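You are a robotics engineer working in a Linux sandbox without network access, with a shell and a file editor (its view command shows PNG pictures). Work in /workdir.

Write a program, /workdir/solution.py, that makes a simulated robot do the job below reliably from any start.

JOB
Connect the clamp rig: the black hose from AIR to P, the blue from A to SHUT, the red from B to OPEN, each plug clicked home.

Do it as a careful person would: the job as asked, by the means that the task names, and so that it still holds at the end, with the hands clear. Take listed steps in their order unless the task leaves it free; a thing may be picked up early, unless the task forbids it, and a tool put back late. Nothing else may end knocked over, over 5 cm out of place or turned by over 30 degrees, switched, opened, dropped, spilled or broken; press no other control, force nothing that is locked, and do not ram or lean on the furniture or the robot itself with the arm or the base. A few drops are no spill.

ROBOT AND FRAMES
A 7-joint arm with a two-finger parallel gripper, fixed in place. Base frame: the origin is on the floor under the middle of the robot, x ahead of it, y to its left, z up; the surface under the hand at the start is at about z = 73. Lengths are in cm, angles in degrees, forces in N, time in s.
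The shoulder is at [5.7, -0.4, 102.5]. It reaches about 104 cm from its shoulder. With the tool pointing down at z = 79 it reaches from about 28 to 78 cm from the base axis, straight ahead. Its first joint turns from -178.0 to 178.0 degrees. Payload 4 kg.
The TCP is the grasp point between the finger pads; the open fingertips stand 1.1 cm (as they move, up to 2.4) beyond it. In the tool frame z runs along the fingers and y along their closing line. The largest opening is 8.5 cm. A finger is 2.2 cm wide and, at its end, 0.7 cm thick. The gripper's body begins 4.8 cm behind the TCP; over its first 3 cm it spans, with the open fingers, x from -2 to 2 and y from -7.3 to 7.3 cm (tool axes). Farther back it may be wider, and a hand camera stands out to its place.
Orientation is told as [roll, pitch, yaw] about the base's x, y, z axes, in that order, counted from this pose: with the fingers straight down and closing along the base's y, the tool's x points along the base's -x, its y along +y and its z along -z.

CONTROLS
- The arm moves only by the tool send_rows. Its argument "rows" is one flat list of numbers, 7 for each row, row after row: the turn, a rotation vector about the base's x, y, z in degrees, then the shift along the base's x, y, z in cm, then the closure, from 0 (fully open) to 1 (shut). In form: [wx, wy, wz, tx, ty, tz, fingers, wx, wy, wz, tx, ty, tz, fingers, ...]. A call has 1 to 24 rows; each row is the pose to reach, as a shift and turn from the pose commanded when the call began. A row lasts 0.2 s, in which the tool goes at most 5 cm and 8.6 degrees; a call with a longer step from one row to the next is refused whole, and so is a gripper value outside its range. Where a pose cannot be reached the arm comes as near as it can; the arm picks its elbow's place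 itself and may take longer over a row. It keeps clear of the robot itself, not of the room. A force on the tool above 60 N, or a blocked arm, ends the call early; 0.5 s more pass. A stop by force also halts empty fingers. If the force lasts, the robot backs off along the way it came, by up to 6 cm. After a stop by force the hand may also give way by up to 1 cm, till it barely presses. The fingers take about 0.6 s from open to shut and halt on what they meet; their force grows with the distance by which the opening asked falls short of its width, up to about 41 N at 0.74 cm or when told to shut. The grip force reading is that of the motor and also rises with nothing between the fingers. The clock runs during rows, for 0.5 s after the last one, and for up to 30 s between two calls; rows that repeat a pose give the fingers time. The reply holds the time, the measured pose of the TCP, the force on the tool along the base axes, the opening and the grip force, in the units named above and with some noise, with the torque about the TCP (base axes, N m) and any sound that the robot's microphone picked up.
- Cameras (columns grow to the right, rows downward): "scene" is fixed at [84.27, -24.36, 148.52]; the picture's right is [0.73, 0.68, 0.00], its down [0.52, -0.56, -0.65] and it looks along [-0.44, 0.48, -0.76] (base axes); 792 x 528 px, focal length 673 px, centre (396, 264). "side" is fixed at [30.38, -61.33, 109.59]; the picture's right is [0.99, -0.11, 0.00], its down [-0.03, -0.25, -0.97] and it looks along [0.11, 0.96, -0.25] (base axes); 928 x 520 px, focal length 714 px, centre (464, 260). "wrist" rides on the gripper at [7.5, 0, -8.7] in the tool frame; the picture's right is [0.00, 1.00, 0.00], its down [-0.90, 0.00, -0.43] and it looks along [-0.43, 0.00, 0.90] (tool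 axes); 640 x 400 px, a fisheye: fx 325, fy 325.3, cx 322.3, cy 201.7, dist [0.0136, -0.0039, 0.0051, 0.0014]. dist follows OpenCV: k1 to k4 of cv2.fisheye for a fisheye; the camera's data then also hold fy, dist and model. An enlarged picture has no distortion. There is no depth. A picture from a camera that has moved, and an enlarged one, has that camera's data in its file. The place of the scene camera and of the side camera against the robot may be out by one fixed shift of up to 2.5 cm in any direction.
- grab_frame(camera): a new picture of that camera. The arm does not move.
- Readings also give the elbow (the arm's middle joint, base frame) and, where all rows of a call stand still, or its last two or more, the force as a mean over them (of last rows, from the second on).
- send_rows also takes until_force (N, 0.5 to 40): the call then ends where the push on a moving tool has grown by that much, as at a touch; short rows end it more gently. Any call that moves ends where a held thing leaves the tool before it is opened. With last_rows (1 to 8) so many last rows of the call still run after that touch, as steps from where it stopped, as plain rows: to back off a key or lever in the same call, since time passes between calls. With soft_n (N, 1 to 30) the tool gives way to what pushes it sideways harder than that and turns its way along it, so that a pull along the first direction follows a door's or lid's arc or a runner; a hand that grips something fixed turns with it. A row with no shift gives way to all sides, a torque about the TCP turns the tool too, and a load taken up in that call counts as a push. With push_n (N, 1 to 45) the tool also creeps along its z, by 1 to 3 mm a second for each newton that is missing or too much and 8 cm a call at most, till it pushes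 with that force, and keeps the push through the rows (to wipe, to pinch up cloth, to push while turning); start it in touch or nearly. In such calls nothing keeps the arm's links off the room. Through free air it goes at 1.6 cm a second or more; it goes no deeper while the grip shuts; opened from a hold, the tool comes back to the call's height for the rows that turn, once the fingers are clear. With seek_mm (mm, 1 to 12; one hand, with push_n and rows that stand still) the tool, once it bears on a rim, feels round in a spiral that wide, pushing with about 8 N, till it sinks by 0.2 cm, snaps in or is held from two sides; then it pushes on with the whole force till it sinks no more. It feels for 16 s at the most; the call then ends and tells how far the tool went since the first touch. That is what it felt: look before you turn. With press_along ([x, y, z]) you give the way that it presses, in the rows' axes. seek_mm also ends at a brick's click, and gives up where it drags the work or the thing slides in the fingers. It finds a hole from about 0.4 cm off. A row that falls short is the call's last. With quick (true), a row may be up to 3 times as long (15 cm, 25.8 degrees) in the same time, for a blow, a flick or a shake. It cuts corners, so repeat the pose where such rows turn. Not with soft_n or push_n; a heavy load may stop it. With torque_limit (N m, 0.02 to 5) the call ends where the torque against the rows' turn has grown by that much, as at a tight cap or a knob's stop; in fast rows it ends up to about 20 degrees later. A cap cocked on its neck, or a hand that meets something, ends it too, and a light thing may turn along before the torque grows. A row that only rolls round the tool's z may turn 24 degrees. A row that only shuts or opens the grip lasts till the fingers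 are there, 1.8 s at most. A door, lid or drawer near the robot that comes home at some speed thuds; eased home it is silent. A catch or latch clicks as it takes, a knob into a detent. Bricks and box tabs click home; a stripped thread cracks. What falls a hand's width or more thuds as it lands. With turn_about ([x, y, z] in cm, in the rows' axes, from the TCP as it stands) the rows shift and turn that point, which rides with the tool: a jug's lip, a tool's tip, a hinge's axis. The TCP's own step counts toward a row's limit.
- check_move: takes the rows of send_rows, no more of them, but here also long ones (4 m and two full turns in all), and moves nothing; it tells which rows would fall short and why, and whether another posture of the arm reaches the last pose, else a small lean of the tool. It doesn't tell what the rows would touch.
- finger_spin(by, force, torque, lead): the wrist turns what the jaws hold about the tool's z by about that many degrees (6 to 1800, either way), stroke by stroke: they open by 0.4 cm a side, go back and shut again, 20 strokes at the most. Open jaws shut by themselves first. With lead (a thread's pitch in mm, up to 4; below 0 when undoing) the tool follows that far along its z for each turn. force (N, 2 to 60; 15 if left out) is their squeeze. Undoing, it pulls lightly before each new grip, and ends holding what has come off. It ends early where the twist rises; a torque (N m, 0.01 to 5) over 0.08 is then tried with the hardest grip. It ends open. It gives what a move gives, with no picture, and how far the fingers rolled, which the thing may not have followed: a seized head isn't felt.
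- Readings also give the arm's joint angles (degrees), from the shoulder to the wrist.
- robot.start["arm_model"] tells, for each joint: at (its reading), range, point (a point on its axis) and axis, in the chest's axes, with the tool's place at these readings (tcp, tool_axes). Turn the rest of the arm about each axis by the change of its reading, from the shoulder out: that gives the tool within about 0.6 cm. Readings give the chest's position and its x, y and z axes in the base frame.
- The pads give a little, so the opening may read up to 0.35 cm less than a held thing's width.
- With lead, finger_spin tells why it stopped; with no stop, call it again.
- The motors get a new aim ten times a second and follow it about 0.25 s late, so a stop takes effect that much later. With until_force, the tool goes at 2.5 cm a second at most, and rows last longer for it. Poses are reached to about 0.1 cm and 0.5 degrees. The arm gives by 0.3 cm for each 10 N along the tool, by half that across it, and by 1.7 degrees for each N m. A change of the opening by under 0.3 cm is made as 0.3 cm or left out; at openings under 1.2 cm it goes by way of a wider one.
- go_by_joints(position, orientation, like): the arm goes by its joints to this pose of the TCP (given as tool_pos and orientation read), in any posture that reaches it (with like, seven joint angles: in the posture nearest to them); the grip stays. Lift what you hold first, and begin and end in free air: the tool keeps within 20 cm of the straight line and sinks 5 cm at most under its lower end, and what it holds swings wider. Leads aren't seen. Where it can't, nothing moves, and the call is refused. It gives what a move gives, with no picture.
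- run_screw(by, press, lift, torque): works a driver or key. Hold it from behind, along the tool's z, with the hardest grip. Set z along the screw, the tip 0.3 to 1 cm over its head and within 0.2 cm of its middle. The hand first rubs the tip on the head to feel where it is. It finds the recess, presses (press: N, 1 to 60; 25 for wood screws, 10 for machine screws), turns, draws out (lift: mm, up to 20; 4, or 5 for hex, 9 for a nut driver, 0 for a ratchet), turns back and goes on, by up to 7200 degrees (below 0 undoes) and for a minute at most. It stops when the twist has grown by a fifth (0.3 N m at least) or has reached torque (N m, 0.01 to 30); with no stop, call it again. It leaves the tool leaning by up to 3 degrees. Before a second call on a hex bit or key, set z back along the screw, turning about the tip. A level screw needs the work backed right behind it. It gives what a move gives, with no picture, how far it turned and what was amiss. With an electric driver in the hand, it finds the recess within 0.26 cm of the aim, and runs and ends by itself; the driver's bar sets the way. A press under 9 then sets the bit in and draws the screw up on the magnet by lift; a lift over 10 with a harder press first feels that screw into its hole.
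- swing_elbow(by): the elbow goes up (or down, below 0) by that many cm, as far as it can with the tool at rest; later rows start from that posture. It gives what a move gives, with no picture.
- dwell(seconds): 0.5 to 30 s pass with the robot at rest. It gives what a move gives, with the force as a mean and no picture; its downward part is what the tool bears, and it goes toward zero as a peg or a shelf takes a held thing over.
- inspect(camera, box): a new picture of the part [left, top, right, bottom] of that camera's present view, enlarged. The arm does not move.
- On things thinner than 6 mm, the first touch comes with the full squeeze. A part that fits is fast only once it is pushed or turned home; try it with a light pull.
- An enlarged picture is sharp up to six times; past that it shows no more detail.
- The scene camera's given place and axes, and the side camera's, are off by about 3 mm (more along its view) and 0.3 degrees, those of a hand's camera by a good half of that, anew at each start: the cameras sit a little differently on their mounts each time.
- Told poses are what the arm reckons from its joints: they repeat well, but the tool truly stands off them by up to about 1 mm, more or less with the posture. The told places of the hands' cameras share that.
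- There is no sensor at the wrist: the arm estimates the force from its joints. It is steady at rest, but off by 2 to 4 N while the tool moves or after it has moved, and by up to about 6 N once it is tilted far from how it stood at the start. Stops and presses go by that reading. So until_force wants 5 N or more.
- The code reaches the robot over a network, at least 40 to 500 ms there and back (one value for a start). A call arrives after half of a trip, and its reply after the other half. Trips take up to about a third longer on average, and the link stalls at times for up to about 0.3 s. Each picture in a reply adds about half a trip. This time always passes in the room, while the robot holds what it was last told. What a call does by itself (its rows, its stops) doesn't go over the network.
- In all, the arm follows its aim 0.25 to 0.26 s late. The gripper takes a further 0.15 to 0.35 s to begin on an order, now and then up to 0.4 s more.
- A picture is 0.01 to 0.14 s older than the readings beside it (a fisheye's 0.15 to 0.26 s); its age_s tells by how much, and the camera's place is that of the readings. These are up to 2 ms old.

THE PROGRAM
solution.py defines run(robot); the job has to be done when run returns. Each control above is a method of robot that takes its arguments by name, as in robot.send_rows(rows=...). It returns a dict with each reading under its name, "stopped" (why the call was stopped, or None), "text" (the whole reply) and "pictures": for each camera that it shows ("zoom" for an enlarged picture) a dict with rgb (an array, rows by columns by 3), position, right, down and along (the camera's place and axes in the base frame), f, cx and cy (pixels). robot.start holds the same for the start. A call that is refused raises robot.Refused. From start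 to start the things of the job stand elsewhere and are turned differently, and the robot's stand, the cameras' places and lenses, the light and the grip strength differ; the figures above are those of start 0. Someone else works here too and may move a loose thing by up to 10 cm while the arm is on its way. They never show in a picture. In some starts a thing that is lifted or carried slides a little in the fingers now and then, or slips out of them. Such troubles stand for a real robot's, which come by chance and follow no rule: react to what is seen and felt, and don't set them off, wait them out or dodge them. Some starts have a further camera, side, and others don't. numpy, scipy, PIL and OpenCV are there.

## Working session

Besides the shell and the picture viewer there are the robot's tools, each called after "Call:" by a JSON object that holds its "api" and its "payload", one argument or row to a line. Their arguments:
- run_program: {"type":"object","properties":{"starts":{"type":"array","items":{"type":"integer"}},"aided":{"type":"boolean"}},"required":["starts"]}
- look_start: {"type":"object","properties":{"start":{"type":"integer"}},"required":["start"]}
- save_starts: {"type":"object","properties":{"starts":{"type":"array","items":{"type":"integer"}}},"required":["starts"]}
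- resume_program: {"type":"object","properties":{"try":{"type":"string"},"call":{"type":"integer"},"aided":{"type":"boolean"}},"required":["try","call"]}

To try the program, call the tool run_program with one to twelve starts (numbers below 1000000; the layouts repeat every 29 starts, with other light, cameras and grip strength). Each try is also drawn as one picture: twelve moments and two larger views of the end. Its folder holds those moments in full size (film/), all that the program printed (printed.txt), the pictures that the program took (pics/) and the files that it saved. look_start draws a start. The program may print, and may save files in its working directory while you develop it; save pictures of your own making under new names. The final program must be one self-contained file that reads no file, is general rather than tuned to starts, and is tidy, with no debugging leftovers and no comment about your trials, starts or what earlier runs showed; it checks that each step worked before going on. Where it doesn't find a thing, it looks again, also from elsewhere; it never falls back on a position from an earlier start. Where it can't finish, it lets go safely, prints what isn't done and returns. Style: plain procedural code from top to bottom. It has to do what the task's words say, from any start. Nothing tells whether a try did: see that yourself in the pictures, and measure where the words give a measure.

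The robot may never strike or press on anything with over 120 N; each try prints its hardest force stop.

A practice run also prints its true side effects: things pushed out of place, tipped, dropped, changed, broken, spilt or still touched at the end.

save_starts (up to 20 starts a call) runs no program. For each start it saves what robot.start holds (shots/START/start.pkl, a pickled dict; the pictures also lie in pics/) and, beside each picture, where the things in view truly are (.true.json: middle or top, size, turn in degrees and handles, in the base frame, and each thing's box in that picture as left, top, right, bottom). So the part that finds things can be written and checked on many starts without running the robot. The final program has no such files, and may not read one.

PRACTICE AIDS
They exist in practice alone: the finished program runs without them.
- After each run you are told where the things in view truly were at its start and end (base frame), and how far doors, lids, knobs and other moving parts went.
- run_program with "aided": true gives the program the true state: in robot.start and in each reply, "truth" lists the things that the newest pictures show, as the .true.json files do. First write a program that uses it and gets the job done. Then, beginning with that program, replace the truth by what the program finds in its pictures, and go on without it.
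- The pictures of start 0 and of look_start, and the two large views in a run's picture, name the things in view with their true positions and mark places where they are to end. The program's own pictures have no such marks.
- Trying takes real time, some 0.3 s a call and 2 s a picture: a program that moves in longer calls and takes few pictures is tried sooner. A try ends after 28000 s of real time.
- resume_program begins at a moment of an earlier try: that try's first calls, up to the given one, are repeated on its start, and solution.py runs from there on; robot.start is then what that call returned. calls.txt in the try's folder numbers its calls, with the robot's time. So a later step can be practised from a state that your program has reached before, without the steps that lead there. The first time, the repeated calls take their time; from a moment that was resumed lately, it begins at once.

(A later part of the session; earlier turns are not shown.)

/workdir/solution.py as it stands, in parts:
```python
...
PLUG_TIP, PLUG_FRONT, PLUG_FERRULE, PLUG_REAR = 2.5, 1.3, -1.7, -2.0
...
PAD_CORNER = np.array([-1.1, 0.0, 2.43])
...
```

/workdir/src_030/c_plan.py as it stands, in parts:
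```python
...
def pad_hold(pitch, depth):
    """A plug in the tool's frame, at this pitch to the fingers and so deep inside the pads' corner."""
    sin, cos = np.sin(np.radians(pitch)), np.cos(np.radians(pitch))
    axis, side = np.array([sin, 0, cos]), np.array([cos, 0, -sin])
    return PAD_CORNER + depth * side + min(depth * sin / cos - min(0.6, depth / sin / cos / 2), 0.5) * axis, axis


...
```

```bash
cd /workdir && cat src/c_plan.py
```

```text
# ---------------------------------------------------------------- poses and paths

def twist(axes):
    """The yaw that the tool would have if it were tilted to point straight down."""
    x, z = axes[..., 0], axes[..., 2]
    return bearing((z - UP) * x[..., 2:] / (z[..., 2:] - 1) - x)


def upright_tool(yaw):
    forward = -heading(yaw)
    return np.stack([forward, np.cross(-UP, forward), -UP + 0 * forward], -1)


def winding(pose):
    """How far the last joint is turned from its upper limit, which lies at about 0."""
    return (bearing(pose[0] - SHOULDER) - twist(pose[1])) % 360


def within_reach(position, nearest, farthest):
    """The position, drawn in or out to this range of distances from the arm's first axis."""
    radius = span(position, SHOULDER)[..., None]
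    return position + heading(bearing(position - SHOULDER)) * (radius.clip(nearest, farthest) - radius)


def blend(pose, other, part):
    """The poses that lie this part of the way from one to the other."""
    return pose[0] + part * (other[0] - pose[0]), turn(part * turn_between(pose[1], other[1])) @ pose[1]


def along(poses):
    """The poses with others in between."""
    return [blend(a, b, part) for a, b in zip(poses, poses[1:]) for part in (0, 0.35, 0.7)] + poses[-1:]


def orbit(pivot, start, end, arc, spin):
    """Upright poses from the start pose to the end position that go round the pivot by arc and turn by spin."""
    poses = []
    for part in np.linspace(0, 1, 2 + int(max(abs(arc) / 30, abs(spin) / 60)))[1:]:
        radius = span(start[0], pivot) * (1 - part) + span(end, pivot) * part
        position = pivot + radius * heading(bearing(start[0] - pivot) + part * arc)
        poses.append((at_height(position, start[0][2] * (1 - part) + end[2] * part),
                      upright_tool(twist(start[1]) + part * spin)))
    return poses


def holding(plug, side, hold):
    """The tool's pose when it has the plug as in hold and leans off the plug's axis towards side."""
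    def frame(axis, towards):
        towards = unit(towards - dot(towards, axis) * axis)
        return np.stack(np.broadcast_arrays(axis, towards, np.cross(axis, towards)), -1)

    axes = frame(plug[1], side) @ np.swapaxes(frame(hold[1], np.cross([0, 1.0, 0], hold[1])), -1, -2)
    return plug[0] - (axes @ hold[0][..., None])[..., 0], axes


def pad_hold(pitch, depth):
    """A plug in the tool's frame, at this pitch to the fingers and so deep inside the pads' corner."""
    sin, cos = np.sin(np.radians(pitch)), np.cos(np.radians(pitch))
    axis, side = np.array([sin, 0, cos]), np.array([cos, 0, -sin])
    return PAD_CORNER + depth * side + min(depth * sin / cos - min(0.6, depth / sin / cos / 2), 0.5) * axis, axis


def seated_plug(rig, socket):
    return on_rig(rig, SOCKETS[socket]) + PLUG_FRONT * UP, -UP


def seated_ends(cell, socket):
    """The other end of the hose that belongs in this socket, in a list that is empty until that end is home."""
    return [seated_plug(cell["rig"], PARTNERS[socket])] if PARTNERS[socket] in cell["seated"] else []


def over_socket(top, height, lean, hold):
    """The tool's pose with the plug upright and its tip this high over a socket's top."""
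    return holding((top + (PLUG_TIP + height) * UP, -UP), heading(lean), hold)


def way_in(pose, axis):
    """The poses by which the empty hand comes down to this one at a plug: high and upright, near, there."""
    steep, closing = max(-axis[2], 0), pose[1][..., 1]
    back = unit((1 - steep) * (UP - dot(UP, closing) * closing) - steep * pose[1][..., 2])
    near = pose[0] + 6.5 * back, pose[1]
    high = within_reach(at_height(near[0] + 5 * back, HIGH_Z), 30, 58)
    return [(high, upright_tool(twist(pose[1]))), near, pose]


# ---------------------------------------------------------------- what is in the way

def arch(plug, other):
    """Points on the hose between two plugs."""
    t = np.linspace(0, 1, 40)[:, None]
    a, b = plug[0] + PLUG_REAR * plug[1], other[0] + PLUG_REAR * other[1]
    spread = 2.5 * heading(bearing(b - a))
    for pull in np.arange(4, 30):
        c, d = a - pull * plug[1] - spread, b - pull * other[1] + spread
        points = (1 - t) ** 3 * a + 3 * t * (1 - t) ** 2 * c + 3 * t ** 2 * (1 - t) * d + t ** 3 * b
        if np.linalg.norm(np.diff(points, axis=0), axis=1).sum() > HOSE_LENGTH:
            break
    return points


def balls(points, radius):
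    return np.column_stack([points, np.full(len(points), radius)])


def plug_balls(plug):
    return balls(plug[0] + np.array([-1.6, -0.8, 0, 0.8])[:, None] * plug[1], 0.72)


def block_tops(rig):
    return on_rig(rig, [(x, y, top) for x0, x1, y0, y1, top in BLOCKS
                        for x in np.linspace(x0, x1, int(x1 - x0) + 2) for y in np.linspace(y0, y1, int(y1 - y0) + 2)])


def obstacles(rig, seated, socket=None):
    """Balls (x, y, z, radius) for what is hard, less the given socket, and for the hoses that are in place."""
    hard = [balls(block_tops(rig), 0.0)]
    hard += [balls(on_rig(rig, [top]) - 0.7 * UP, 0.8) for name, top in SOCKETS.items() if name != socket]
    hard += [plug_balls(seated_plug(rig, name)) for name in seated if name != socket]
    soft = [np.zeros((1, 4))]
    soft += [balls(arch(seated_plug(rig, a), seated_plug(rig, b)), 0.3) for _, a, b in HOSES if {a, b} <= seated]
    return np.vstack(hard), np.vstack(soft)


def floor_under(rig, points, blocks=()):
    """The height of the table, the rig's plate or one of these blocks under the points."""
    x, y, _ = np.moveaxis((points - rig[:3]) @ turn(rig[3] * UP), -1, 0)
    heights = [top * (x > x0 - 0.3) * (x < x1 + 0.3) * (y > y0 - 0.3) * (y < y1 + 0.3)
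               for x0, x1, y0, y1, top in [PLATE, *blocks]]
    return rig[2] + np.max(heights, 0)


def hand_boxes():
    """The hand, its fingers GAP apart, as boxes of (x, |y|, z) ranges."""
    fingers = np.array(FINGER_BOXES) + np.array([0, 0, 1, 1, 0, 0]) * GAP / 2
    return np.vstack([fingers, BODY_BOXES]).reshape(-1, 3, 2).astype(np.float32)


def clearance(pose, things):
    """The least gap between the hand and the balls; it is below zero where they overlap."""
    x, y, z = np.moveaxis((things[:, :3] - pose[0][..., None, :]) @ pose[1], -1, 0).astype(np.float32)
    y, least = abs(y), np.inf
    for (x0, x1), (y0, y1), (z0, z1) in hand_boxes():
        sideways = np.maximum(y0 - y, y - y1) if y0 else y - y1
        outside = np.maximum(np.maximum(x0 - x, x - x1), np.maximum(z0 - z, z - z1))
        least = np.minimum(least, np.maximum(outside, sideways))
    return np.min(least - things[:, 3], -1)


# ---------------------------------------------------------------- choosing a grasp

def reach_cost(pose, wall):
    """0 where the arm takes the pose with ease, and 20 or more where it cannot or would meet the wall."""
    wrist = pose[0] - WRIST_TO_TCP * pose[1][..., 2]
    line, length = unit(wrist - SHOULDER), np.linalg.norm(wrist - SHOULDER, axis=-1, keepdims=True)
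    foot = (UPPER_ARM ** 2 - FOREARM ** 2 + length ** 2) / (2 * length)
    radius = np.sqrt(np.maximum(UPPER_ARM ** 2 - foot ** 2, 0))
    upward = unit(UP - dot(UP, line) * line)
    bend, farthest = 180, np.maximum(pose[0] @ wall[0], wrist @ wall[0])
    for swivel in (-40, -20, 0, 20, 40):
        out = np.cos(np.radians(swivel)) * upward + np.sin(np.radians(swivel)) * np.cross(line, upward)
        elbow = SHOULDER + foot * line + radius * out
        bend = np.minimum(bend, angle_between(wrist - elbow, pose[1][..., 2]) + 0.15 * abs(swivel))
        farthest = np.maximum(farthest, elbow @ wall[0])
    return (np.interp(length[..., 0], [25, 26, 33, 67, 72, 73], [22, 2, 0, 0, 1, 21])
            + np.interp(bend, [105, 116, 122], [0, 1.5, 21.5])
            + np.interp(wall[1] - farthest, [9, 12, 17], [22, 3, 0]))


def path_cost(cell, poses, hard, soft):
    """How hard the poses are to reach, and how near they bring the hand to things."""
    corners = np.array([(x, sign * y, z) for xs, ys, zs in hand_boxes()
                        for x in xs for y in ys for z in zs for sign in (-1, 1)])
    worst = 0
    for pose in poses:
        points = pose[0][..., None, :] + corners @ np.swapaxes(pose[1], -1, -2)
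        height = points[..., 2] - floor_under(cell["rig"], points)
        tips, rest = height[..., :32].min(-1), height[..., 32:].min(-1)
        gap = np.minimum(clearance(pose, hard), rest - 0.4)
        worst = np.maximum(worst, np.stack([
            reach_cost(pose, cell["wall"]), 20 * ramp(tips, 0.05, -0.3),
            np.interp(gap, [-0.2, 0.3, 1.3], [22.5, 2.5, 0]),
            np.interp(clearance(pose, soft), [-1.5, 0, 1.5], [12, 3, 0])]))
    return worst.sum(0)


def footprint_cost(views, pose):
    """How much hose the pictures show where the fingertips would come down."""
    spots = np.array([(x, sign * (GAP / 2 + y), 2.3) for x in (-1, -0.5) for y in (-0.1, 0.4, 0.8) for sign in (-1, 1)])
    points = pose[0][..., None, :] + spots @ np.swapaxes(pose[1], -1, -2)
    seen = [sample(view, view["red"] + view["blue"] + ramp(view["black"], 0.5, 0.9), points) for view in views]
    return 10 * np.min(seen, 0).mean(-1) if views else 0


def cover_cost(views, colour, plug):
    """How much the pictures show of another hose lying across the plug."""
    points = plug[0] + np.linspace(PLUG_REAR, PLUG_TIP, 10)[:, None] * plug[1] + BODY_SIDE[2] * UP
    seen = [sum(sample(view, view[other], points) for other in {"red", "blue"} - {colour}).mean() for view in views]
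    return 12 * min(seen, default=0)


def take_costs(cell, colour, plug, others, holds, views):
    """The sides from which the hand may come at a plug, and the cost of each for each hold."""
    hard, soft = obstacles(cell["rig"], cell["seated"])
    hard = np.vstack([hard] + [plug_balls(other) for other in others])
    standing = plug[1][2] < -0.5
    if standing:
        soft = np.vstack([soft] + [balls(arch(plug, other), -0.5) for other in others])
    sides = heading(BEARINGS)[:, :2] @ np.array(across(plug[1]))
    sides = sides[sides[:, 2] > -0.65]
    costs = []
    for hold in holds:
        pose = holding(plug, sides, hold)
        cost = path_cost(cell, along(way_in(pose, plug[1])), hard, soft)
        costs.append(cost if standing else cost + footprint_cost(views, pose) + 2 * (1 - sides[:, 2]))
    return sides, np.array(costs) + cover_cost(views, colour, plug)


def push_cost(cell, socket, hold, leans, heights):
    """The cost of bringing a plug, held so, down into the socket with the hand leaning towards these bearings."""
    hard, soft = obstacles(cell["rig"], cell["seated"], socket)
    plug = seated_plug(cell["rig"], socket)
    soft = np.vstack([soft] + [balls(arch(plug, other), -0.5) for other in seated_ends(cell, socket)])
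    pose = holding(plug, heading(leans), hold)
    above = [(pose[0] + height * UP, pose[1]) for height in heights]
    return path_cost(cell, along(way_in(pose, -UP))[1:] + above, hard, soft)


def standing_plug(rig, socket, direction):
    """How a hose's free end stands on this side of the socket that holds its other end."""
    spot = on_rig(rig, SOCKETS[socket]) + LOOP_WIDTH * heading(direction)
    return at_height(spot, floor_under(rig, spot, BLOCKS) + PLUG_TIP), unit(-UP - 0.15 * heading(direction))


def landing_costs(cell, socket):
    """For each bearing from a socket, how hard its hose would be to finish if the free end came to stand there."""
    plugs = [standing_plug(cell["rig"], socket, direction) for direction in BEARINGS[::2]]
    options = grasp_options(dict(cell, seated=cell["seated"] | {socket}), PARTNERS[socket], plugs, [])
    costs = [min([option["cost"] for option in options if option["plug"] is plug], default=TOO_COSTLY)
             + 6 * ramp(span(plug[0], block_tops(cell["rig"])).min(), 3, 1) for plug in plugs]
    return np.interp(BEARINGS, BEARINGS[::2], ndimage.gaussian_filter1d(costs, 0.9, mode="wrap"), period=360)


def tether_arc(cell, socket, plug):
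    """The way round its seated end, as a signed angle, by which a hose's free end best gets to its socket."""
    rig = cell["rig"]
    pivot, end = on_rig(rig, SOCKETS[PARTNERS[socket]]), at_height(on_rig(rig, SOCKETS[socket]), TETHER_Z)
    start, soft = (at_height(plug[0], TETHER_Z), TOOL_DOWN), obstacles(rig, cell["seated"])[1]

    def cost(arc):
        gap = min(span(position, soft).min() for position, _ in orbit(pivot, start, end, arc, 0))
        return abs(arc) / 100 + 2 * ramp(gap, 5, 1)

    arc = (bearing(end - pivot) - bearing(plug[0] - pivot)) % 360
    return min(arc, arc - 360, key=cost)


def grasp_options(cell, socket, plugs, views):
    """Ways to take one of the free plugs and push it into the socket."""
    top, anchors = on_rig(cell["rig"], SOCKETS[socket]), seated_ends(cell, socket)
    chord = bearing(on_rig(cell["rig"], SOCKETS[PARTNERS[socket]]) - top)
    shapes = [(pitch, depth) for pitch in (21, 27, 33, 39, 45, 51, 57, 63) for depth in (0.5, 0.8)]
    holds, typical = [pad_hold(*shape) for shape in shapes], pad_hold(39, 0.5)
    heights = [3, 8] if anchors or not cell["seated"] else [8, 18, CARRY_Z - top[2] - 2]
    pushes = np.array([push_cost(cell, socket, hold, BEARINGS, heights) + abs(pitch - 40) / 20 + 2 * (0.8 - depth)
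                       for hold, (pitch, depth) in zip(holds, shapes)])
    pushing = over_socket(top, 0, BEARINGS, typical)
    sequels = None if anchors else landing_costs(cell, socket)
    options = []
    for plug in plugs:
        others = anchors or [other for other in plugs if other is not plug]
        sides, takes = take_costs(cell, COLOURS[socket], plug, others, holds, views)
        costs = takes[:, :, None] + pushes[:, None]
        taking = holding(plug, sides, typical)
        winds = winding(taking)[:, None] + 0 * BEARINGS
        spins = twist(pushing[1]) - twist(taking[1])[:, None]
        apart = others[0][0] - plug[0] if others else across(plug[1])[0]
        bends = np.degrees(np.arctan2(np.cross(sides, plug[1]) @ apart, sides @ apart))[:, None] % 360
        landings = BEARINGS + bends + LOOP_CURL
        if anchors:
            arc, skews = tether_arc(cell, socket, plug), bends - (chord - BEARINGS) % 360
            spins = arc + skews + wrap(spins - arc - skews)
            ends = winds - spins + wrap(winding(pushing) - winds + spins)
            wound = np.maximum(abs(winds - 180), abs(ends - 180))
            costs += np.interp(wound, [160, 172, 180], [0, 1.5, 20]) + ((arc - skews) / 200) ** 2 + (skews / 130) ** 2
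        else:
            arc = 0
            costs += np.interp(landings, BEARINGS, sequels - sequels.min(), period=360)
        for i, j in zip(*np.nonzero(costs.min(0) < TOO_COSTLY)):
            k = costs[:, i, j].argmin()
            options.append({"cost": costs[k, i, j], "plug": plug, "others": others, "side": sides[i],
                            "hold": holds[k], "lean": BEARINGS[j], "wind": winds[i, j], "spin": spins[i, j],
                            "arc": arc, "landing": landings[i, j]})
    return options


def shifting_options(cell, socket, plugs, views):
    """Ways to take one of the free plugs, also off centre or by its hose, only to set it down elsewhere."""
    shapes = [(pitch, depth, 0, aside) for pitch in (10, 20, 35, 50, 65, 80) for depth in (0.5, 0.8)
              for aside in (0, -0.45, 0.45)]
    shapes += [(pitch, 0.5, back, aside) for pitch, back in ((35, 3.2), (80, 4.0)) for aside in (0, -0.85, 0.85)]
    holds = [(centre + back * axis + [0, aside, 0], axis)
             for pitch, depth, back, aside in shapes for centre, axis in [pad_hold(pitch, depth)]]
    options = []
    for plug in plugs:
        others = seated_ends(cell, socket) + [other for other in plugs if other is not plug]
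        sides, costs = take_costs(cell, COLOURS[socket], plug, others, holds, views)
        costs += min(span(resting_place(cell, plug, others), plug[0]), 12) / 2 - 3
        options += [{"cost": cost + shapes[k][2] + abs(shapes[k][3]), "plug": plug, "others": others,
                     "side": sides[i], "hold": holds[k], "lean": np.nan}
                    for (k, i), cost in np.ndenumerate(costs) if cost < 20]
    return options


def wary_cost(cell, option):
    """An option's cost, raised for what it shares with those that have failed."""
    cost = option["cost"]
    for failed in cell["failed"]:
        same_plug = np.linalg.norm(option["plug"][0] - failed["plug"][0]) < 2
        same_grasp = same_plug and angle_between(option["side"], failed["side"]) < 25
        same_lean = abs(wrap(option["lean"] - failed["lean"])) < 15
        cost += 1.5 * same_grasp + 1.5 * same_lean + 4 * (same_grasp and same_lean)
    return cost


def fetch_path(option):
    """The poses from high over a plug down to its grasp."""
    return way_in(holding(option["plug"], option["side"], option["hold"]), option["plug"][1])


def delivery_path(cell, socket, option):
    """The poses from an upright one over the place where a plug was taken to its hovering over the socket."""
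    high, near, _ = fetch_path(option)
    hover = over_socket(on_rig(cell["rig"], SOCKETS[socket]), HOVER, option["lean"], option["hold"])
    for pivot, _ in seated_ends(cell, socket):
        lifted, end = (at_height(near[0], TETHER_Z), high[1]), at_height(hover[0], TETHER_Z)
        arc = option["arc"] + wrap(bearing(end - pivot) - bearing(lifted[0] - pivot) - option["arc"])
        spin = option["spin"] + wrap(twist(hover[1]) - twist(high[1]) - option["spin"])
        return [lifted] + orbit(pivot, lifted, end, arc, spin) + [hover]
    stage = within_reach(at_height(high[0], CARRY_Z), 42, 50), upright_tool(twist(hover[1]))
    return [stage, (at_height(hover[0], CARRY_Z if cell["seated"] else HIGH_Z), hover[1]), hover]


def resting_place(cell, plug, others):
    """A place on the table beside the plug, in easy reach and clear of the rig, the wall and the other plugs."""
    steps = np.arange(-30, 31.0)
    spots = at_height(plug[0], TABLE_Z) + lattice(steps, steps, [0]).reshape(-1, 3)
    lacks = [abs(span(spots, SHOULDER) - 51) - 5, 22 - span(spots, cell["rig"]),
             spots @ cell["wall"][0] + 22 - cell["wall"][1]]
    lacks += [6 - span(spots, centre + ahead * axis) for centre, axis in [plug, *others] for ahead in range(-8, 9, 4)]
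    return spots[np.argmin(span(spots, plug[0]) + 4 * np.maximum(lacks, 0).sum(0))]
```

```bash
cd /workdir && ls runs/031_start253 && cat t61.py && python3 t61.py "031_*" && grep -n "snap" runs/031_start253/calls.txt | head; tail -30 runs/031_start253/printed.txt
```

```text
calls.txt
cases.pkl
film
film.png
log.txt
pics
printed.txt
solution.py
from dev import *
from collections import Counter
hist={}
for pat in sys.argv[1].split(','):
  for c in cases(pat,'seated'):
    s=c['socket']; pl=seated_plug(c['rig'],s)
    ts=[t for l in c['truth'] for t in l if t['name']==COLOURS[s]+' plug' and span(np.array(t['centre']),pl[0])<0.6]
    if ts: hist.setdefault((c['run'],s),[]).append((round(ts[-1]['centre'][2]-SOCKETS[s][2]-74.05,2),ts[-1].get('tilt')))
print(Counter(v[-1][0] for v in hist.values()), Counter(v[-1][1] for v in hist.values()))
for k,v in hist.items():
    if max(z for z,t in v)>0.1: print(k,v)
Counter({0.05: 66, -0.05: 5, 0.15: 1}) Counter({1: 38, 0: 25, 2: 7, 3: 2})
('031_start253', 'B') [(0.15, 1), (0.15, 3)]
All six plugs are clicked home.
```

```bash
cd /workdir && for s in 247 249 251; do echo "#### $s"; grep -n -B12 -A3 "relocate" runs/031_start$s/log.txt | cut -c1-260; done
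```

```text
#### 247
1-[8 p4 15s] fit_rig [ 50.17 -10.15  72.94 294.15] [([50.3, -10.2, 76.6], -66.0)]
2-[10 p5 19s] fit_rig [ 50.35  -9.94  72.95 294.05] [([50.3, -10.2, 76.6], -66.0)]
3-[12 p6 24s] fit_rig [ 50.18 -10.12  72.89 294.1 ] [([50.3, -10.2, 76.6], -66.0)]
4-[14 p7 28s] fit_rig [ 50.44 -10.22  72.93 294.06] [([50.3, -10.2, 76.6], -66.0)]
5-[14 p7 28s] measure [ 50.34 -10.09  73.   294.15] [ 0.14 -0.07 -0.06]
6-[14 p7 28s] check_rig (array([ 50.17, -10.13,  72.97, 294.14]), 0.72)
7-[21 p10 38s] wall (88, 54.8)
8-[28 p13 47s] find black [4.32, 4.3, 4.3, 4.3, 4.3, 4.29] 
9-      [42.81 13.01 73.74] y-63 t92 loc[-24.1   2.3   0.7] | true [42.8, 13.0, 73.7] y-63.0 t90 
10-      [40.88 16.88 73.88] y-55 t98 loc[-28.4   2.2   0.8] | true [40.8, 16.9, 73.9] y-50.0 t98
11-[36 p14 68s] take True cost 3.3 [-0.52 -0.45  2.02] a80.0 s0.0 side[ 0. -0.  1.] Lnan w0 spin0 arc0 land66 near [(4.21, 0.07)] width 1.4 27.9 q[ 10  26  -9 127   9  16   1] | true [42.8, 13.0, 73.7] y-63.0 t90
12-[42 p14 79s] put_down
13:[42 p14 79s] relocate
14-[42 p14 79s] == connect AIR False cpu 8
15-[49 p17 88s] check_rig (array([ 50.36, -10.05,  73.02, 294.23]), 0.71)
16-[56 p20 94s] wall (89, 53.7)
#### 249
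25-[100 p29 188s]   push True [-0.7, 2.7, -2.6] [(0.66, 5.4), (0.76, 10.2), (0.86, 14.6), (1.26, 10.4), (1.27, 18.7), (1.25, 5.8), (1.25, 0.7)] [-1.4, 2.9, 0.7] q[-1 56 -4 81  8 88  5]
26-[103 p29 193s] == connect P True cpu 13
27-[110 p32 203s] check_rig (array([ 44.39,  -2.63,  72.92, 297.6 ]), 0.7) AIR 5.0 z-0.08 xy0.13; P 5.0 z-0.01 xy0.12;
28-[117 p35 211s] wall (91, 56.7)
29-[124 p38 221s] find blue [5.15, 5.15, 5.15, 5.15, 5.1, 5.1] 
30-      [33.53 34.9  73.78] y94 t78 loc[-38.1   8.1   0.8] | true [33.5, 35.0, 73.9] y-96.0 t78 
31-      [34.85 31.62 73.64] y93 t90 loc[-34.6   7.7   0.6] | true [34.8, 31.7, 73.7] y-87.0 t90
32-[126 p38 237s] CHECK would fall short: row 2, 3 (row 2: joint 3, 7 at its end (1 is at the shoulder); short by 10.7 cm and 1.0 degrees; another posture of the arm reaches the last pose)
33-[134 p39 256s] take True cost 5.0 [-0.79  0.45  1.99] a35.0 s0.0 side[-0. -0.  1.] Lnan w0 spin0 arc0 land62 near [(5.22, 0.09)] width 1.4 37.6 q[ 25  69 -13  58 -14 102 151] | true [34.8, 31.7, 73.7] y-87.0 t90
34-[139 p39 265s] STOP out of reach [46.5, 25.25, 76.78] [-1.2, 3.6, 0.2] [17.3, 85.1, -22.0, 28.9, 0.2, 117.4, 152.8]
35-[140 p39 266s] STOP out of reach [46.55, 25.28, 78.89] [-2.5, 2.7, -1.6] [15.8, 83.0, -27.6, 31.0, 4.0, 117.4, 150.7]
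36-[141 p39 268s] put_down
37:[141 p39 268s] relocate
38-[141 p39 268s] == connect A False cpu 20
39-[148 p42 285s] check_rig (array([ 44.4 ,  -2.63,  72.95, 297.57]), 0.7) AIR 4.9 z-0.08 xy0.14; P 4.9 z-0.01 xy0.12;
40-[155 p45 293s] wall (90, 58.3)
--
54-[221 p61 447s]   held [-0.6  -0.09  2.21] a31.3 s0.9 m9.0 [47.14  2.93 87.19] y-159 t2 | true [47.2, 3.0, 87.2] y164.0 t2
55-[225 p63 452s]   socket [47.14  3.22 79.66] [ 0.01 -0.01  0.06] loc [-3.84  5.15  6.66] m0.64
56-[226 p64 452s]   held [-0.62 -0.08  2.23] a31.7 s1.3 m9.1 [47.25  3.12 82.96] y-33 t0 | true [47.2, 3.3, 83.0] y164.0 t0
57-[234 p64 463s]   push True [1.0, -1.0, -2.1] [(0.58, 1.5), (0.69, 6.5), (0.8, 10.6), (1.12, 7.7), (1.26, 14.0), (1.25, 6.2), (1.25, 1.8)] [1.6, -0.8, 1.8] q[  6  48 -30  95  47  75  21]
58-[237 p64 468s] == connect SHUT True cpu 32
59-[244 p67 480s] check_rig (array([ 44.44,  -2.63,  72.86, 297.41]), 0.65) A 4.5 z0.13 xy0.13; AIR 4.3 z-0.02 xy0.16; P 4.7 z0.04 xy0.11; SHUT 5.0 z0.01 xy0.09;
60-[251 p70 488s] wall (90, 57.6)
61-[258 p73 498s] find red [4.87, 4.87, 4.77, 4.77, 4.77, 3.82] 
62-      [47.27 25.62 73.75] y-61 t96 loc[-23.6  15.4   0.7] | true [47.3, 25.7, 73.8] y-56.0 t96 
63-      [48.15 23.77 73.64] y-58 t91 loc[-21.6  15.3   0.6] | true [48.1, 23.9, 73.7] y-57.0 t90
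64-[266 p74 520s] take True cost 10.3 [ 3.42 -0.85  2.72] a80.0 s0.0 side[ 0. -0.  1.] Lnan w0 spin0 arc0 land62 near [(5.08, 0.09)] width 0.53 37.8 q[ 22  30  -7 117   7  22  -1] | true [48.1, 23.9, 73.7] y-57.0 t90
65-[272 p74 531s] put_down
66:[272 p74 531s] relocate
67-[272 p74 531s] == connect B False cpu 39
68-[279 p77 541s] check_rig (array([ 44.4 ,  -2.64,  72.8 , 297.38]), 0.64) A 4.3 z0.06 xy0.09; AIR 4.2 z-0.07 xy0.14; P 4.6 z-0.02 xy0.07; SHUT 4.7 z-0.03 xy0.09;
69-[286 p80 549s] wall (89, 57.9)
#### 251
43-[191 p54 374s]   held [-0.38  0.04  1.97] a39.6 s0.0 m9.4 [57.58 26.58 87.15] y1 t1 | true [57.6, 26.5, 87.2] y-25.0 t1
44-[195 p56 379s]   socket [57.53 26.5  79.59] [ 0.01  0.01 -0.01] loc [-3.85  5.16  6.59] m0.62
45-[196 p57 379s]   held [-0.38  0.04  1.97] a39.5 s0.0 m9.4 [57.46 26.54 82.92] y-5 t0 | true [57.4, 26.5, 83.0] y-25.0 t0
46-[205 p57 390s]   push True [0.6, 1.3, -0.6] [(0.54, 4.0), (0.62, 7.3), (0.7, 10.6), (0.79, 14.6), (1.2, 13.1), (1.2, 17.3), (1.2, 10.0), (1.2, 6.8)] [-0.8, -0.5, 6.8] q[ 38  69 -19  46  47  96  42]
47-[208 p57 395s] == connect SHUT True cpu 27
48-[215 p60 406s] check_rig (array([ 56.06,  20.25,  72.87, 309.22]), 0.66) A 4.3 z0.13 xy0.09; AIR 4.9 z0.02 xy0.13; P 3.7 z0.07 xy0.10; SHUT 4.7 z0.08 xy0.05;
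49-[222 p63 413s] wall (133, 41.0)
50-[229 p66 421s] find red [4.47, 4.47, 4.47, 4.47, 4.47, 4.47] 
51-      [30.92 41.24 73.86] y-4 t99 loc[-32.   -6.1   0.8] | true [30.8, 41.2, 73.8] y-106.0 t93 
52-      [33.26 40.49 73.81] y-29 t87 loc[-30.   -4.9   0.8] | true [33.2, 40.5, 73.8] y114.0 t85
53-[237 p67 443s] take True cost 10.1 [3.42 0.85 2.72] a80.0 s0.0 side[0.4 0.2 0.9] Lnan w0 spin0 arc0 land50 near [(4.65, 0.05)] width 0.53 41.5 q[ 18  44 -20 101 -22  46  40] | true [33.2, 40.5, 73.8] y114.0 t85
54-[243 p67 453s] put_down
55:[243 p67 453s] relocate
56-[243 p67 453s] == connect B False cpu 34
57-[250 p70 462s] check_rig (array([ 56.04,  20.27,  72.87, 309.28]), 0.66) A 4.3 z0.12 xy0.10; AIR 4.6 z0.24 xy0.25; P 3.3 z0.11 xy0.12; SHUT 4.7 z0.10 xy0.05;
58-[257 p73 470s] wall (132, 41.4)
```

```bash
cd /workdir && python3 t61.py "01*,02*,03*" 2>&1 | tail -12; cat > t63.py <<'E'
import re,glob,sys,numpy as np
rows=[]
for f in sorted(glob.glob('runs/02[5-9]_*/log.txt')+glob.glob('runs/03*_*/log.txt')):
    hold=None
    for l in open(f):
        m=re.search(r'held \[\s*(\S+)\s+(\S+)\s+(\S+?)\s*\] a(\S+) s(\S+)',l)
        if m: hold=[float(x) for x in m.groups()]
        m=re.search(r'push True \[.*?\] (\[\(.*\)\])',l)
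        if m:
            tr=eval(m.group(1)); x,y,z,a,s=hold; a_=np.radians(a)
            # front edge of the finger where it passes the plug's front face
            t=(1.3-(2.43-z)*np.cos(a_))/np.sin(a_)
            side=t*np.cos(a_)-(2.43-z)*np.sin(a_)
            corner=(1.1-x)*np.sin(a_)+(2.43-z)*np.cos(a_)
            rows.append((side if corner>1.3 else 9,corner,a,tr[-1][0],f.split('/')[1],tr))
rows.sort(key=lambda r:r[0])
for r in rows[:25]: print("%.2f %.2f a%.0f d%.2f"%r[:4],r[4],r[5])
d=np.array([r[3] for r in rows]); print(len(d),np.percentile(d,[0,2,10,50,90,100]))
print(sorted([(r[3],round(r[0],2),r[2],r[4]) for r in rows])[:12])
E
python3 t63.py
```

```text
Counter({0.05: 521, -0.05: 18, 0.15: 3, 0.25: 1}) Counter({1: 306, 0: 128, 2: 93, 3: 16})
('021_start100', 'A') [(0.15, 1), (0.15, 2), (0.15, 2), (0.15, 3)]
('029_start224', 'OPEN') [(0.25, 2), (0.25, 2)]
('030_start237', 'AIR') [(0.15, 0), (0.15, 1), (0.15, 1), (0.15, 1), (0.15, 1), (0.15, 2)]
('031_start253', 'B') [(0.15, 1), (0.15, 3)]
0.04 1.52 a72 d1.14 029_start224 [(0.54, 5.6), (0.64, 9.3), (0.73, 13.4), (0.81, 16.1), (1.15, 14.4), (1.14, 8.1)]
0.12 1.49 a64 d1.17 027_start221 [(0.56, 5.2), (0.65, 9.2), (0.75, 12.8), (1.18, 11.9), (1.17, 2.5)]
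0.14 1.58 a62 d1.18 025_start204 [(0.45, 4.0), (0.68, 4.8), (0.77, 9.3), (0.87, 12.6), (1.19, 11.4), (1.18, 4.9)]
0.19 1.52 a64 d1.13 031_start253 [(0.44, 4.8), (0.68, 5.7), (0.77, 9.4), (0.9, 12.4), (1.1, 14.4), (1.14, 18.0), (1.13, 10.6), (1.13, 5.1)]
0.20 1.39 a63 d1.19 029_start226 [(0.58, 6.7), (0.67, 10.2), (0.77, 14.5), (1.19, 14.2), (1.19, 6.6)]
0.22 1.50 a63 d1.20 027_start220 [(0.55, 6.4), (0.66, 11.1), (0.73, 15.7), (1.21, 12.6), (1.2, 3.9)]
0.23 1.69 a64 d1.10 030_start237 [(0.4, 8.2), (0.64, 10.0), (0.73, 13.2), (0.81, 16.7), (1.11, 14.8), (1.1, 10.1)]
0.25 1.57 a68 d1.23 031_start250 [(0.64, 3.0), (0.73, 7.8), (0.81, 11.3), (1.18, 10.2), (1.23, 14.3), (1.23, 4.6), (1.23, 2.8)]
0.26 1.68 a65 d1.19 025_start209 [(0.42, 6.0), (0.65, 7.0), (0.74, 10.2), (0.83, 13.1), (1.11, 14.4), (1.19, 17.8), (1.19, 8.2)]
0.28 1.60 a69 d1.28 025_start205 [(0.63, 3.6), (0.75, 8.8), (0.82, 12.9), (0.91, 17.8), (1.3, 16.9), (1.28, 5.5)]
0.28 1.45 a62 d1.31 030_start233 [(0.51, 7.4), (0.72, 8.7), (0.79, 12.3), (0.91, 17.0), (1.32, 15.1), (1.31, 8.4)]
0.29 1.52 a61 d1.23 025_start200 [(0.62, 6.7), (0.71, 11.5), (0.79, 16.7), (1.25, 13.2), (1.23, 4.7)]
0.29 1.45 a64 d1.19 030_start238 [(0.54, -0.4), (0.63, 3.5), (0.71, 6.4), (0.81, 10.3), (1.2, 8.0), (1.19, 1.9)]
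0.29 1.62 a64 d1.24 031_start255 [(0.57, 6.6), (0.67, 9.5), (0.82, 14.5), (1.23, 11.4), (1.26, 17.2), (1.24, 7.7), (1.24, 5.5)]
0.30 1.39 a62 d1.26 027_start213 [(0.46, 6.8), (0.71, 9.3), (0.82, 13.8), (0.86, 16.5), (1.27, 16.6), (1.26, 9.4)]
0.31 1.38 a64 d1.24 031_start251 [(0.54, 6.2), (0.63, 9.8), (0.72, 12.9), (0.79, 16.1), (1.24, 14.4), (1.24, 17.0), (1.26, 21.2), (1.25, 14.5), (1.24, 9.9)]
0.31 1.58 a66 d1.22 029_start225 [(0.6, 8.6), (0.72, 13.3), (0.83, 17.8), (1.24, 15.7), (1.22, 6.7)]
0.32 1.49 a63 d1.21 027_start222 [(0.54, 6.8), (0.65, 11.0), (0.74, 15.7), (0.83, 17.9), (1.22, 16.8), (1.21, 9.3)]
0.32 1.62 a62 d1.31 030_start233 [(0.48, 6.0), (0.75, 7.4), (0.82, 11.6), (0.89, 15.4), (1.32, 13.4), (1.31, 7.1)]
0.33 1.59 a63 d1.27 029_start226 [(0.6, 6.7), (0.73, 11.4), (0.8, 14.4), (0.87, 18.2), (1.28, 16.2), (1.27, 8.2)]
0.33 1.55 a63 d1.30 027_start216 [(0.61, 5.5), (0.7, 8.5), (0.78, 12.6), (0.86, 16.5), (1.32, 14.8), (1.3, 7.1)]
0.33 1.67 a64 d1.40 031_start244 [(0.57, 5.4), (0.67, 9.0), (0.78, 12.6), (1.22, 10.1), (1.23, 14.2), (1.39, 18.3), (1.41, 8.9), (1.4, 4.6)]
0.33 1.75 a63 d1.07 030_start240 [(0.53, 5.9), (0.67, 10.2), (1.03, 9.0), (1.07, 3.9)]
0.34 1.72 a62 d1.31 031_start251 [(0.57, 6.3), (0.67, 10.3), (0.77, 13.4), (1.26, 10.7), (1.32, 14.6), (1.34, 21.2), (1.32, 10.1), (1.31, 8.1)]
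0.34 1.51 a63 d1.25 025_start211 [(0.6, 3.1), (0.73, 11.0), (0.84, 15.2), (1.25, 9.3), (1.25, 4.9)]
366 [1.07 1.14 1.19 1.24 1.3  1.5 ]
[(1.07, np.float64(0.33), 63.1, '030_start240'), (1.1, np.float64(0.23), 64.0, '030_start237'), (1.12, np.float64(1.2), 33.3, '029_start225'), (1.13, np.float64(0.19), 64.1, '031_start253'), (1.13, 9, 37.5, '027_start218'), (1.14, np.float64(0.04), 71.6, '029_start224'), (1.14, np.float64(0.45), 66.9, '025_start201'), (1.14, np.float64(0.83), 40.8, '030_start238'), (1.14, 9, 32.5, '025_start210'), (1.16, np.float64(0.42), 60.7, '025_start208'), (1.16, np.float64(0.54), 57.9, '025_start201'), (1.16, 9, 33.7, '030_start243')]
```

```bash
cd /workdir && cp -r src src_031 && python3 - <<'E'
p='src/c_plan.py'; s=open(p).read()
old='''    """A plug in the tool's frame, at this pitch to the fingers and so deep inside the pads' corner."""
    sin, cos = np.sin(np.radians(pitch)), np.cos(np.radians(pitch))
    axis, side = np.array([sin, 0, cos]), np.array([cos, 0, -sin])
    return PAD_CORNER + depth * side + min(depth * sin / cos - min(0.6, depth / sin / cos / 2), 0.5) * axis, axis
'''
new='''    """A plug in the tool's frame, at this pitch to the fingers and so deep inside the pads' corner.

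    It stands out so far that the fingertips stay clear of a socket's rim.
    """
    sin, cos = np.sin(np.radians(pitch)), np.cos(np.radians(pitch))
    axis, side = np.array([sin, 0, cos]), np.array([cos, 0, -sin])
    pads_end = min(0.6, depth / sin / cos / 2, PLUG_FRONT - 0.6 * sin / cos)
    return PAD_CORNER + depth * side + min(depth * sin / cos - pads_end, 0.95) * axis, axis
'''
assert old in s; s=s.replace(old,new)
s=s.replace("((35, 3.2), (80, 4.0))","((35, 3.2), (80, 3.55))")
open(p,'w').write(s)
E
./build.sh && python3 - <<'E'
import sys; sys.path.insert(0,'/workdir')
from solution import *
for p in (21,33,45,51,57,63,65,80):
    print(p,[pad_hold(p,d)[0].round(2) for d in (0.5,0.8)])
E
grep -n "def fit_held" -A32 src/b_vision.py
```

```text
1426 lines
21 [array([-0.78,  0.  ,  1.87]), array([-0.46,  0.  ,  1.87])]
33 [array([-0.8 ,  0.  ,  1.97]), array([-0.47,  0.  ,  1.93])]
45 [array([-0.75,  0.  ,  2.08]), array([-0.39,  0.  ,  2.01])]
51 [array([-0.7 ,  0.  ,  2.11]), array([-0.26,  0.  ,  2.08])]
57 [array([-0.5 ,  0.  ,  2.23]), array([0.05, 0.  , 2.23])]
63 [array([-0.11,  0.  ,  2.37]), array([0.11, 0.  , 2.15])]
65 [array([-0.03,  0.  ,  2.38]), array([0.1 , 0.  , 2.11])]
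80 [array([-0.08,  0.  ,  2.1 ]), array([-0.03,  0.  ,  1.81])]
307:def fit_held(view, colour, expected):
308-    """The plug between the pads and its score; expected and the answer are in the tool's frame."""
309-    position, axes = view["tool"]
310-    rear = expected[0] - PLUG_FRONT * expected[1]
311-    sight = unit(rear - (view["eye"] - position) @ axes)
312-    shifts = np.array([np.cross([0, 1.0, 0], sight), sight, [0, 1.0, 0]])
313-    pitch = np.arctan2(expected[1][0], expected[1][2])
314-
315-    def poses(x):
316-        """Rows of (across the view, along the view, sideways, pitch, swing) about the body's rear face."""
317-        angles = pitch + np.radians(x[..., 3])
318-        axis = unit(np.stack([np.sin(angles), np.radians(x[..., 4]), np.cos(angles)], -1))
319-        return rear * [1, 0, 1] + x[..., :3] @ shifts + PLUG_FRONT * axis, axis
320-
321-    def score(x, gap):
322-        centre, axis = poses(x)
323-        plug = position + centre @ axes.T, axis @ axes.T
324-        return colour_score([view], colour, *plug) + 12 * edge_score(view, HELD_EDGES, *plug, gap)
325-
326-    fits = []
327-    for tilt in (0, -10, 10, -22, 22, -38, 38):
328-        tries = lattice(np.arange(-2, 2, 0.06), np.arange(-1.6, 1.7, 0.4), [-0.12, 0, 0.12], [tilt], [0]).reshape(-1, 5)
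329-        start = tries[np.argmax(score(tries, 0.06) - 0.2 * np.linalg.norm(tries[:, :2], axis=1))]
330-        for gap, rounds in ((0.04, 6), (0.022, 4)):
331-            shift, mark = maximise(lambda x: score(start + x, gap), gap * np.array([1, 5, 1.5, 100, 40]), rounds, 120)
332-            start = start + shift
333-        fits.append((mark - abs(start[3]) / 100, start))
334-    start = max(fits, key=lambda fit: fit[0])[1]
335-    shift, mark = maximise(lambda x: score(start + x, 0.022), [0.02, 0.08, 0.02, 3, 0.6], 14, 200)
336-    centre, axis = poses(start + shift)
337-    return (centre, axis), mark * right_colour([view], colour, (position + axes @ centre, axes @ axis))
338-
339-
```

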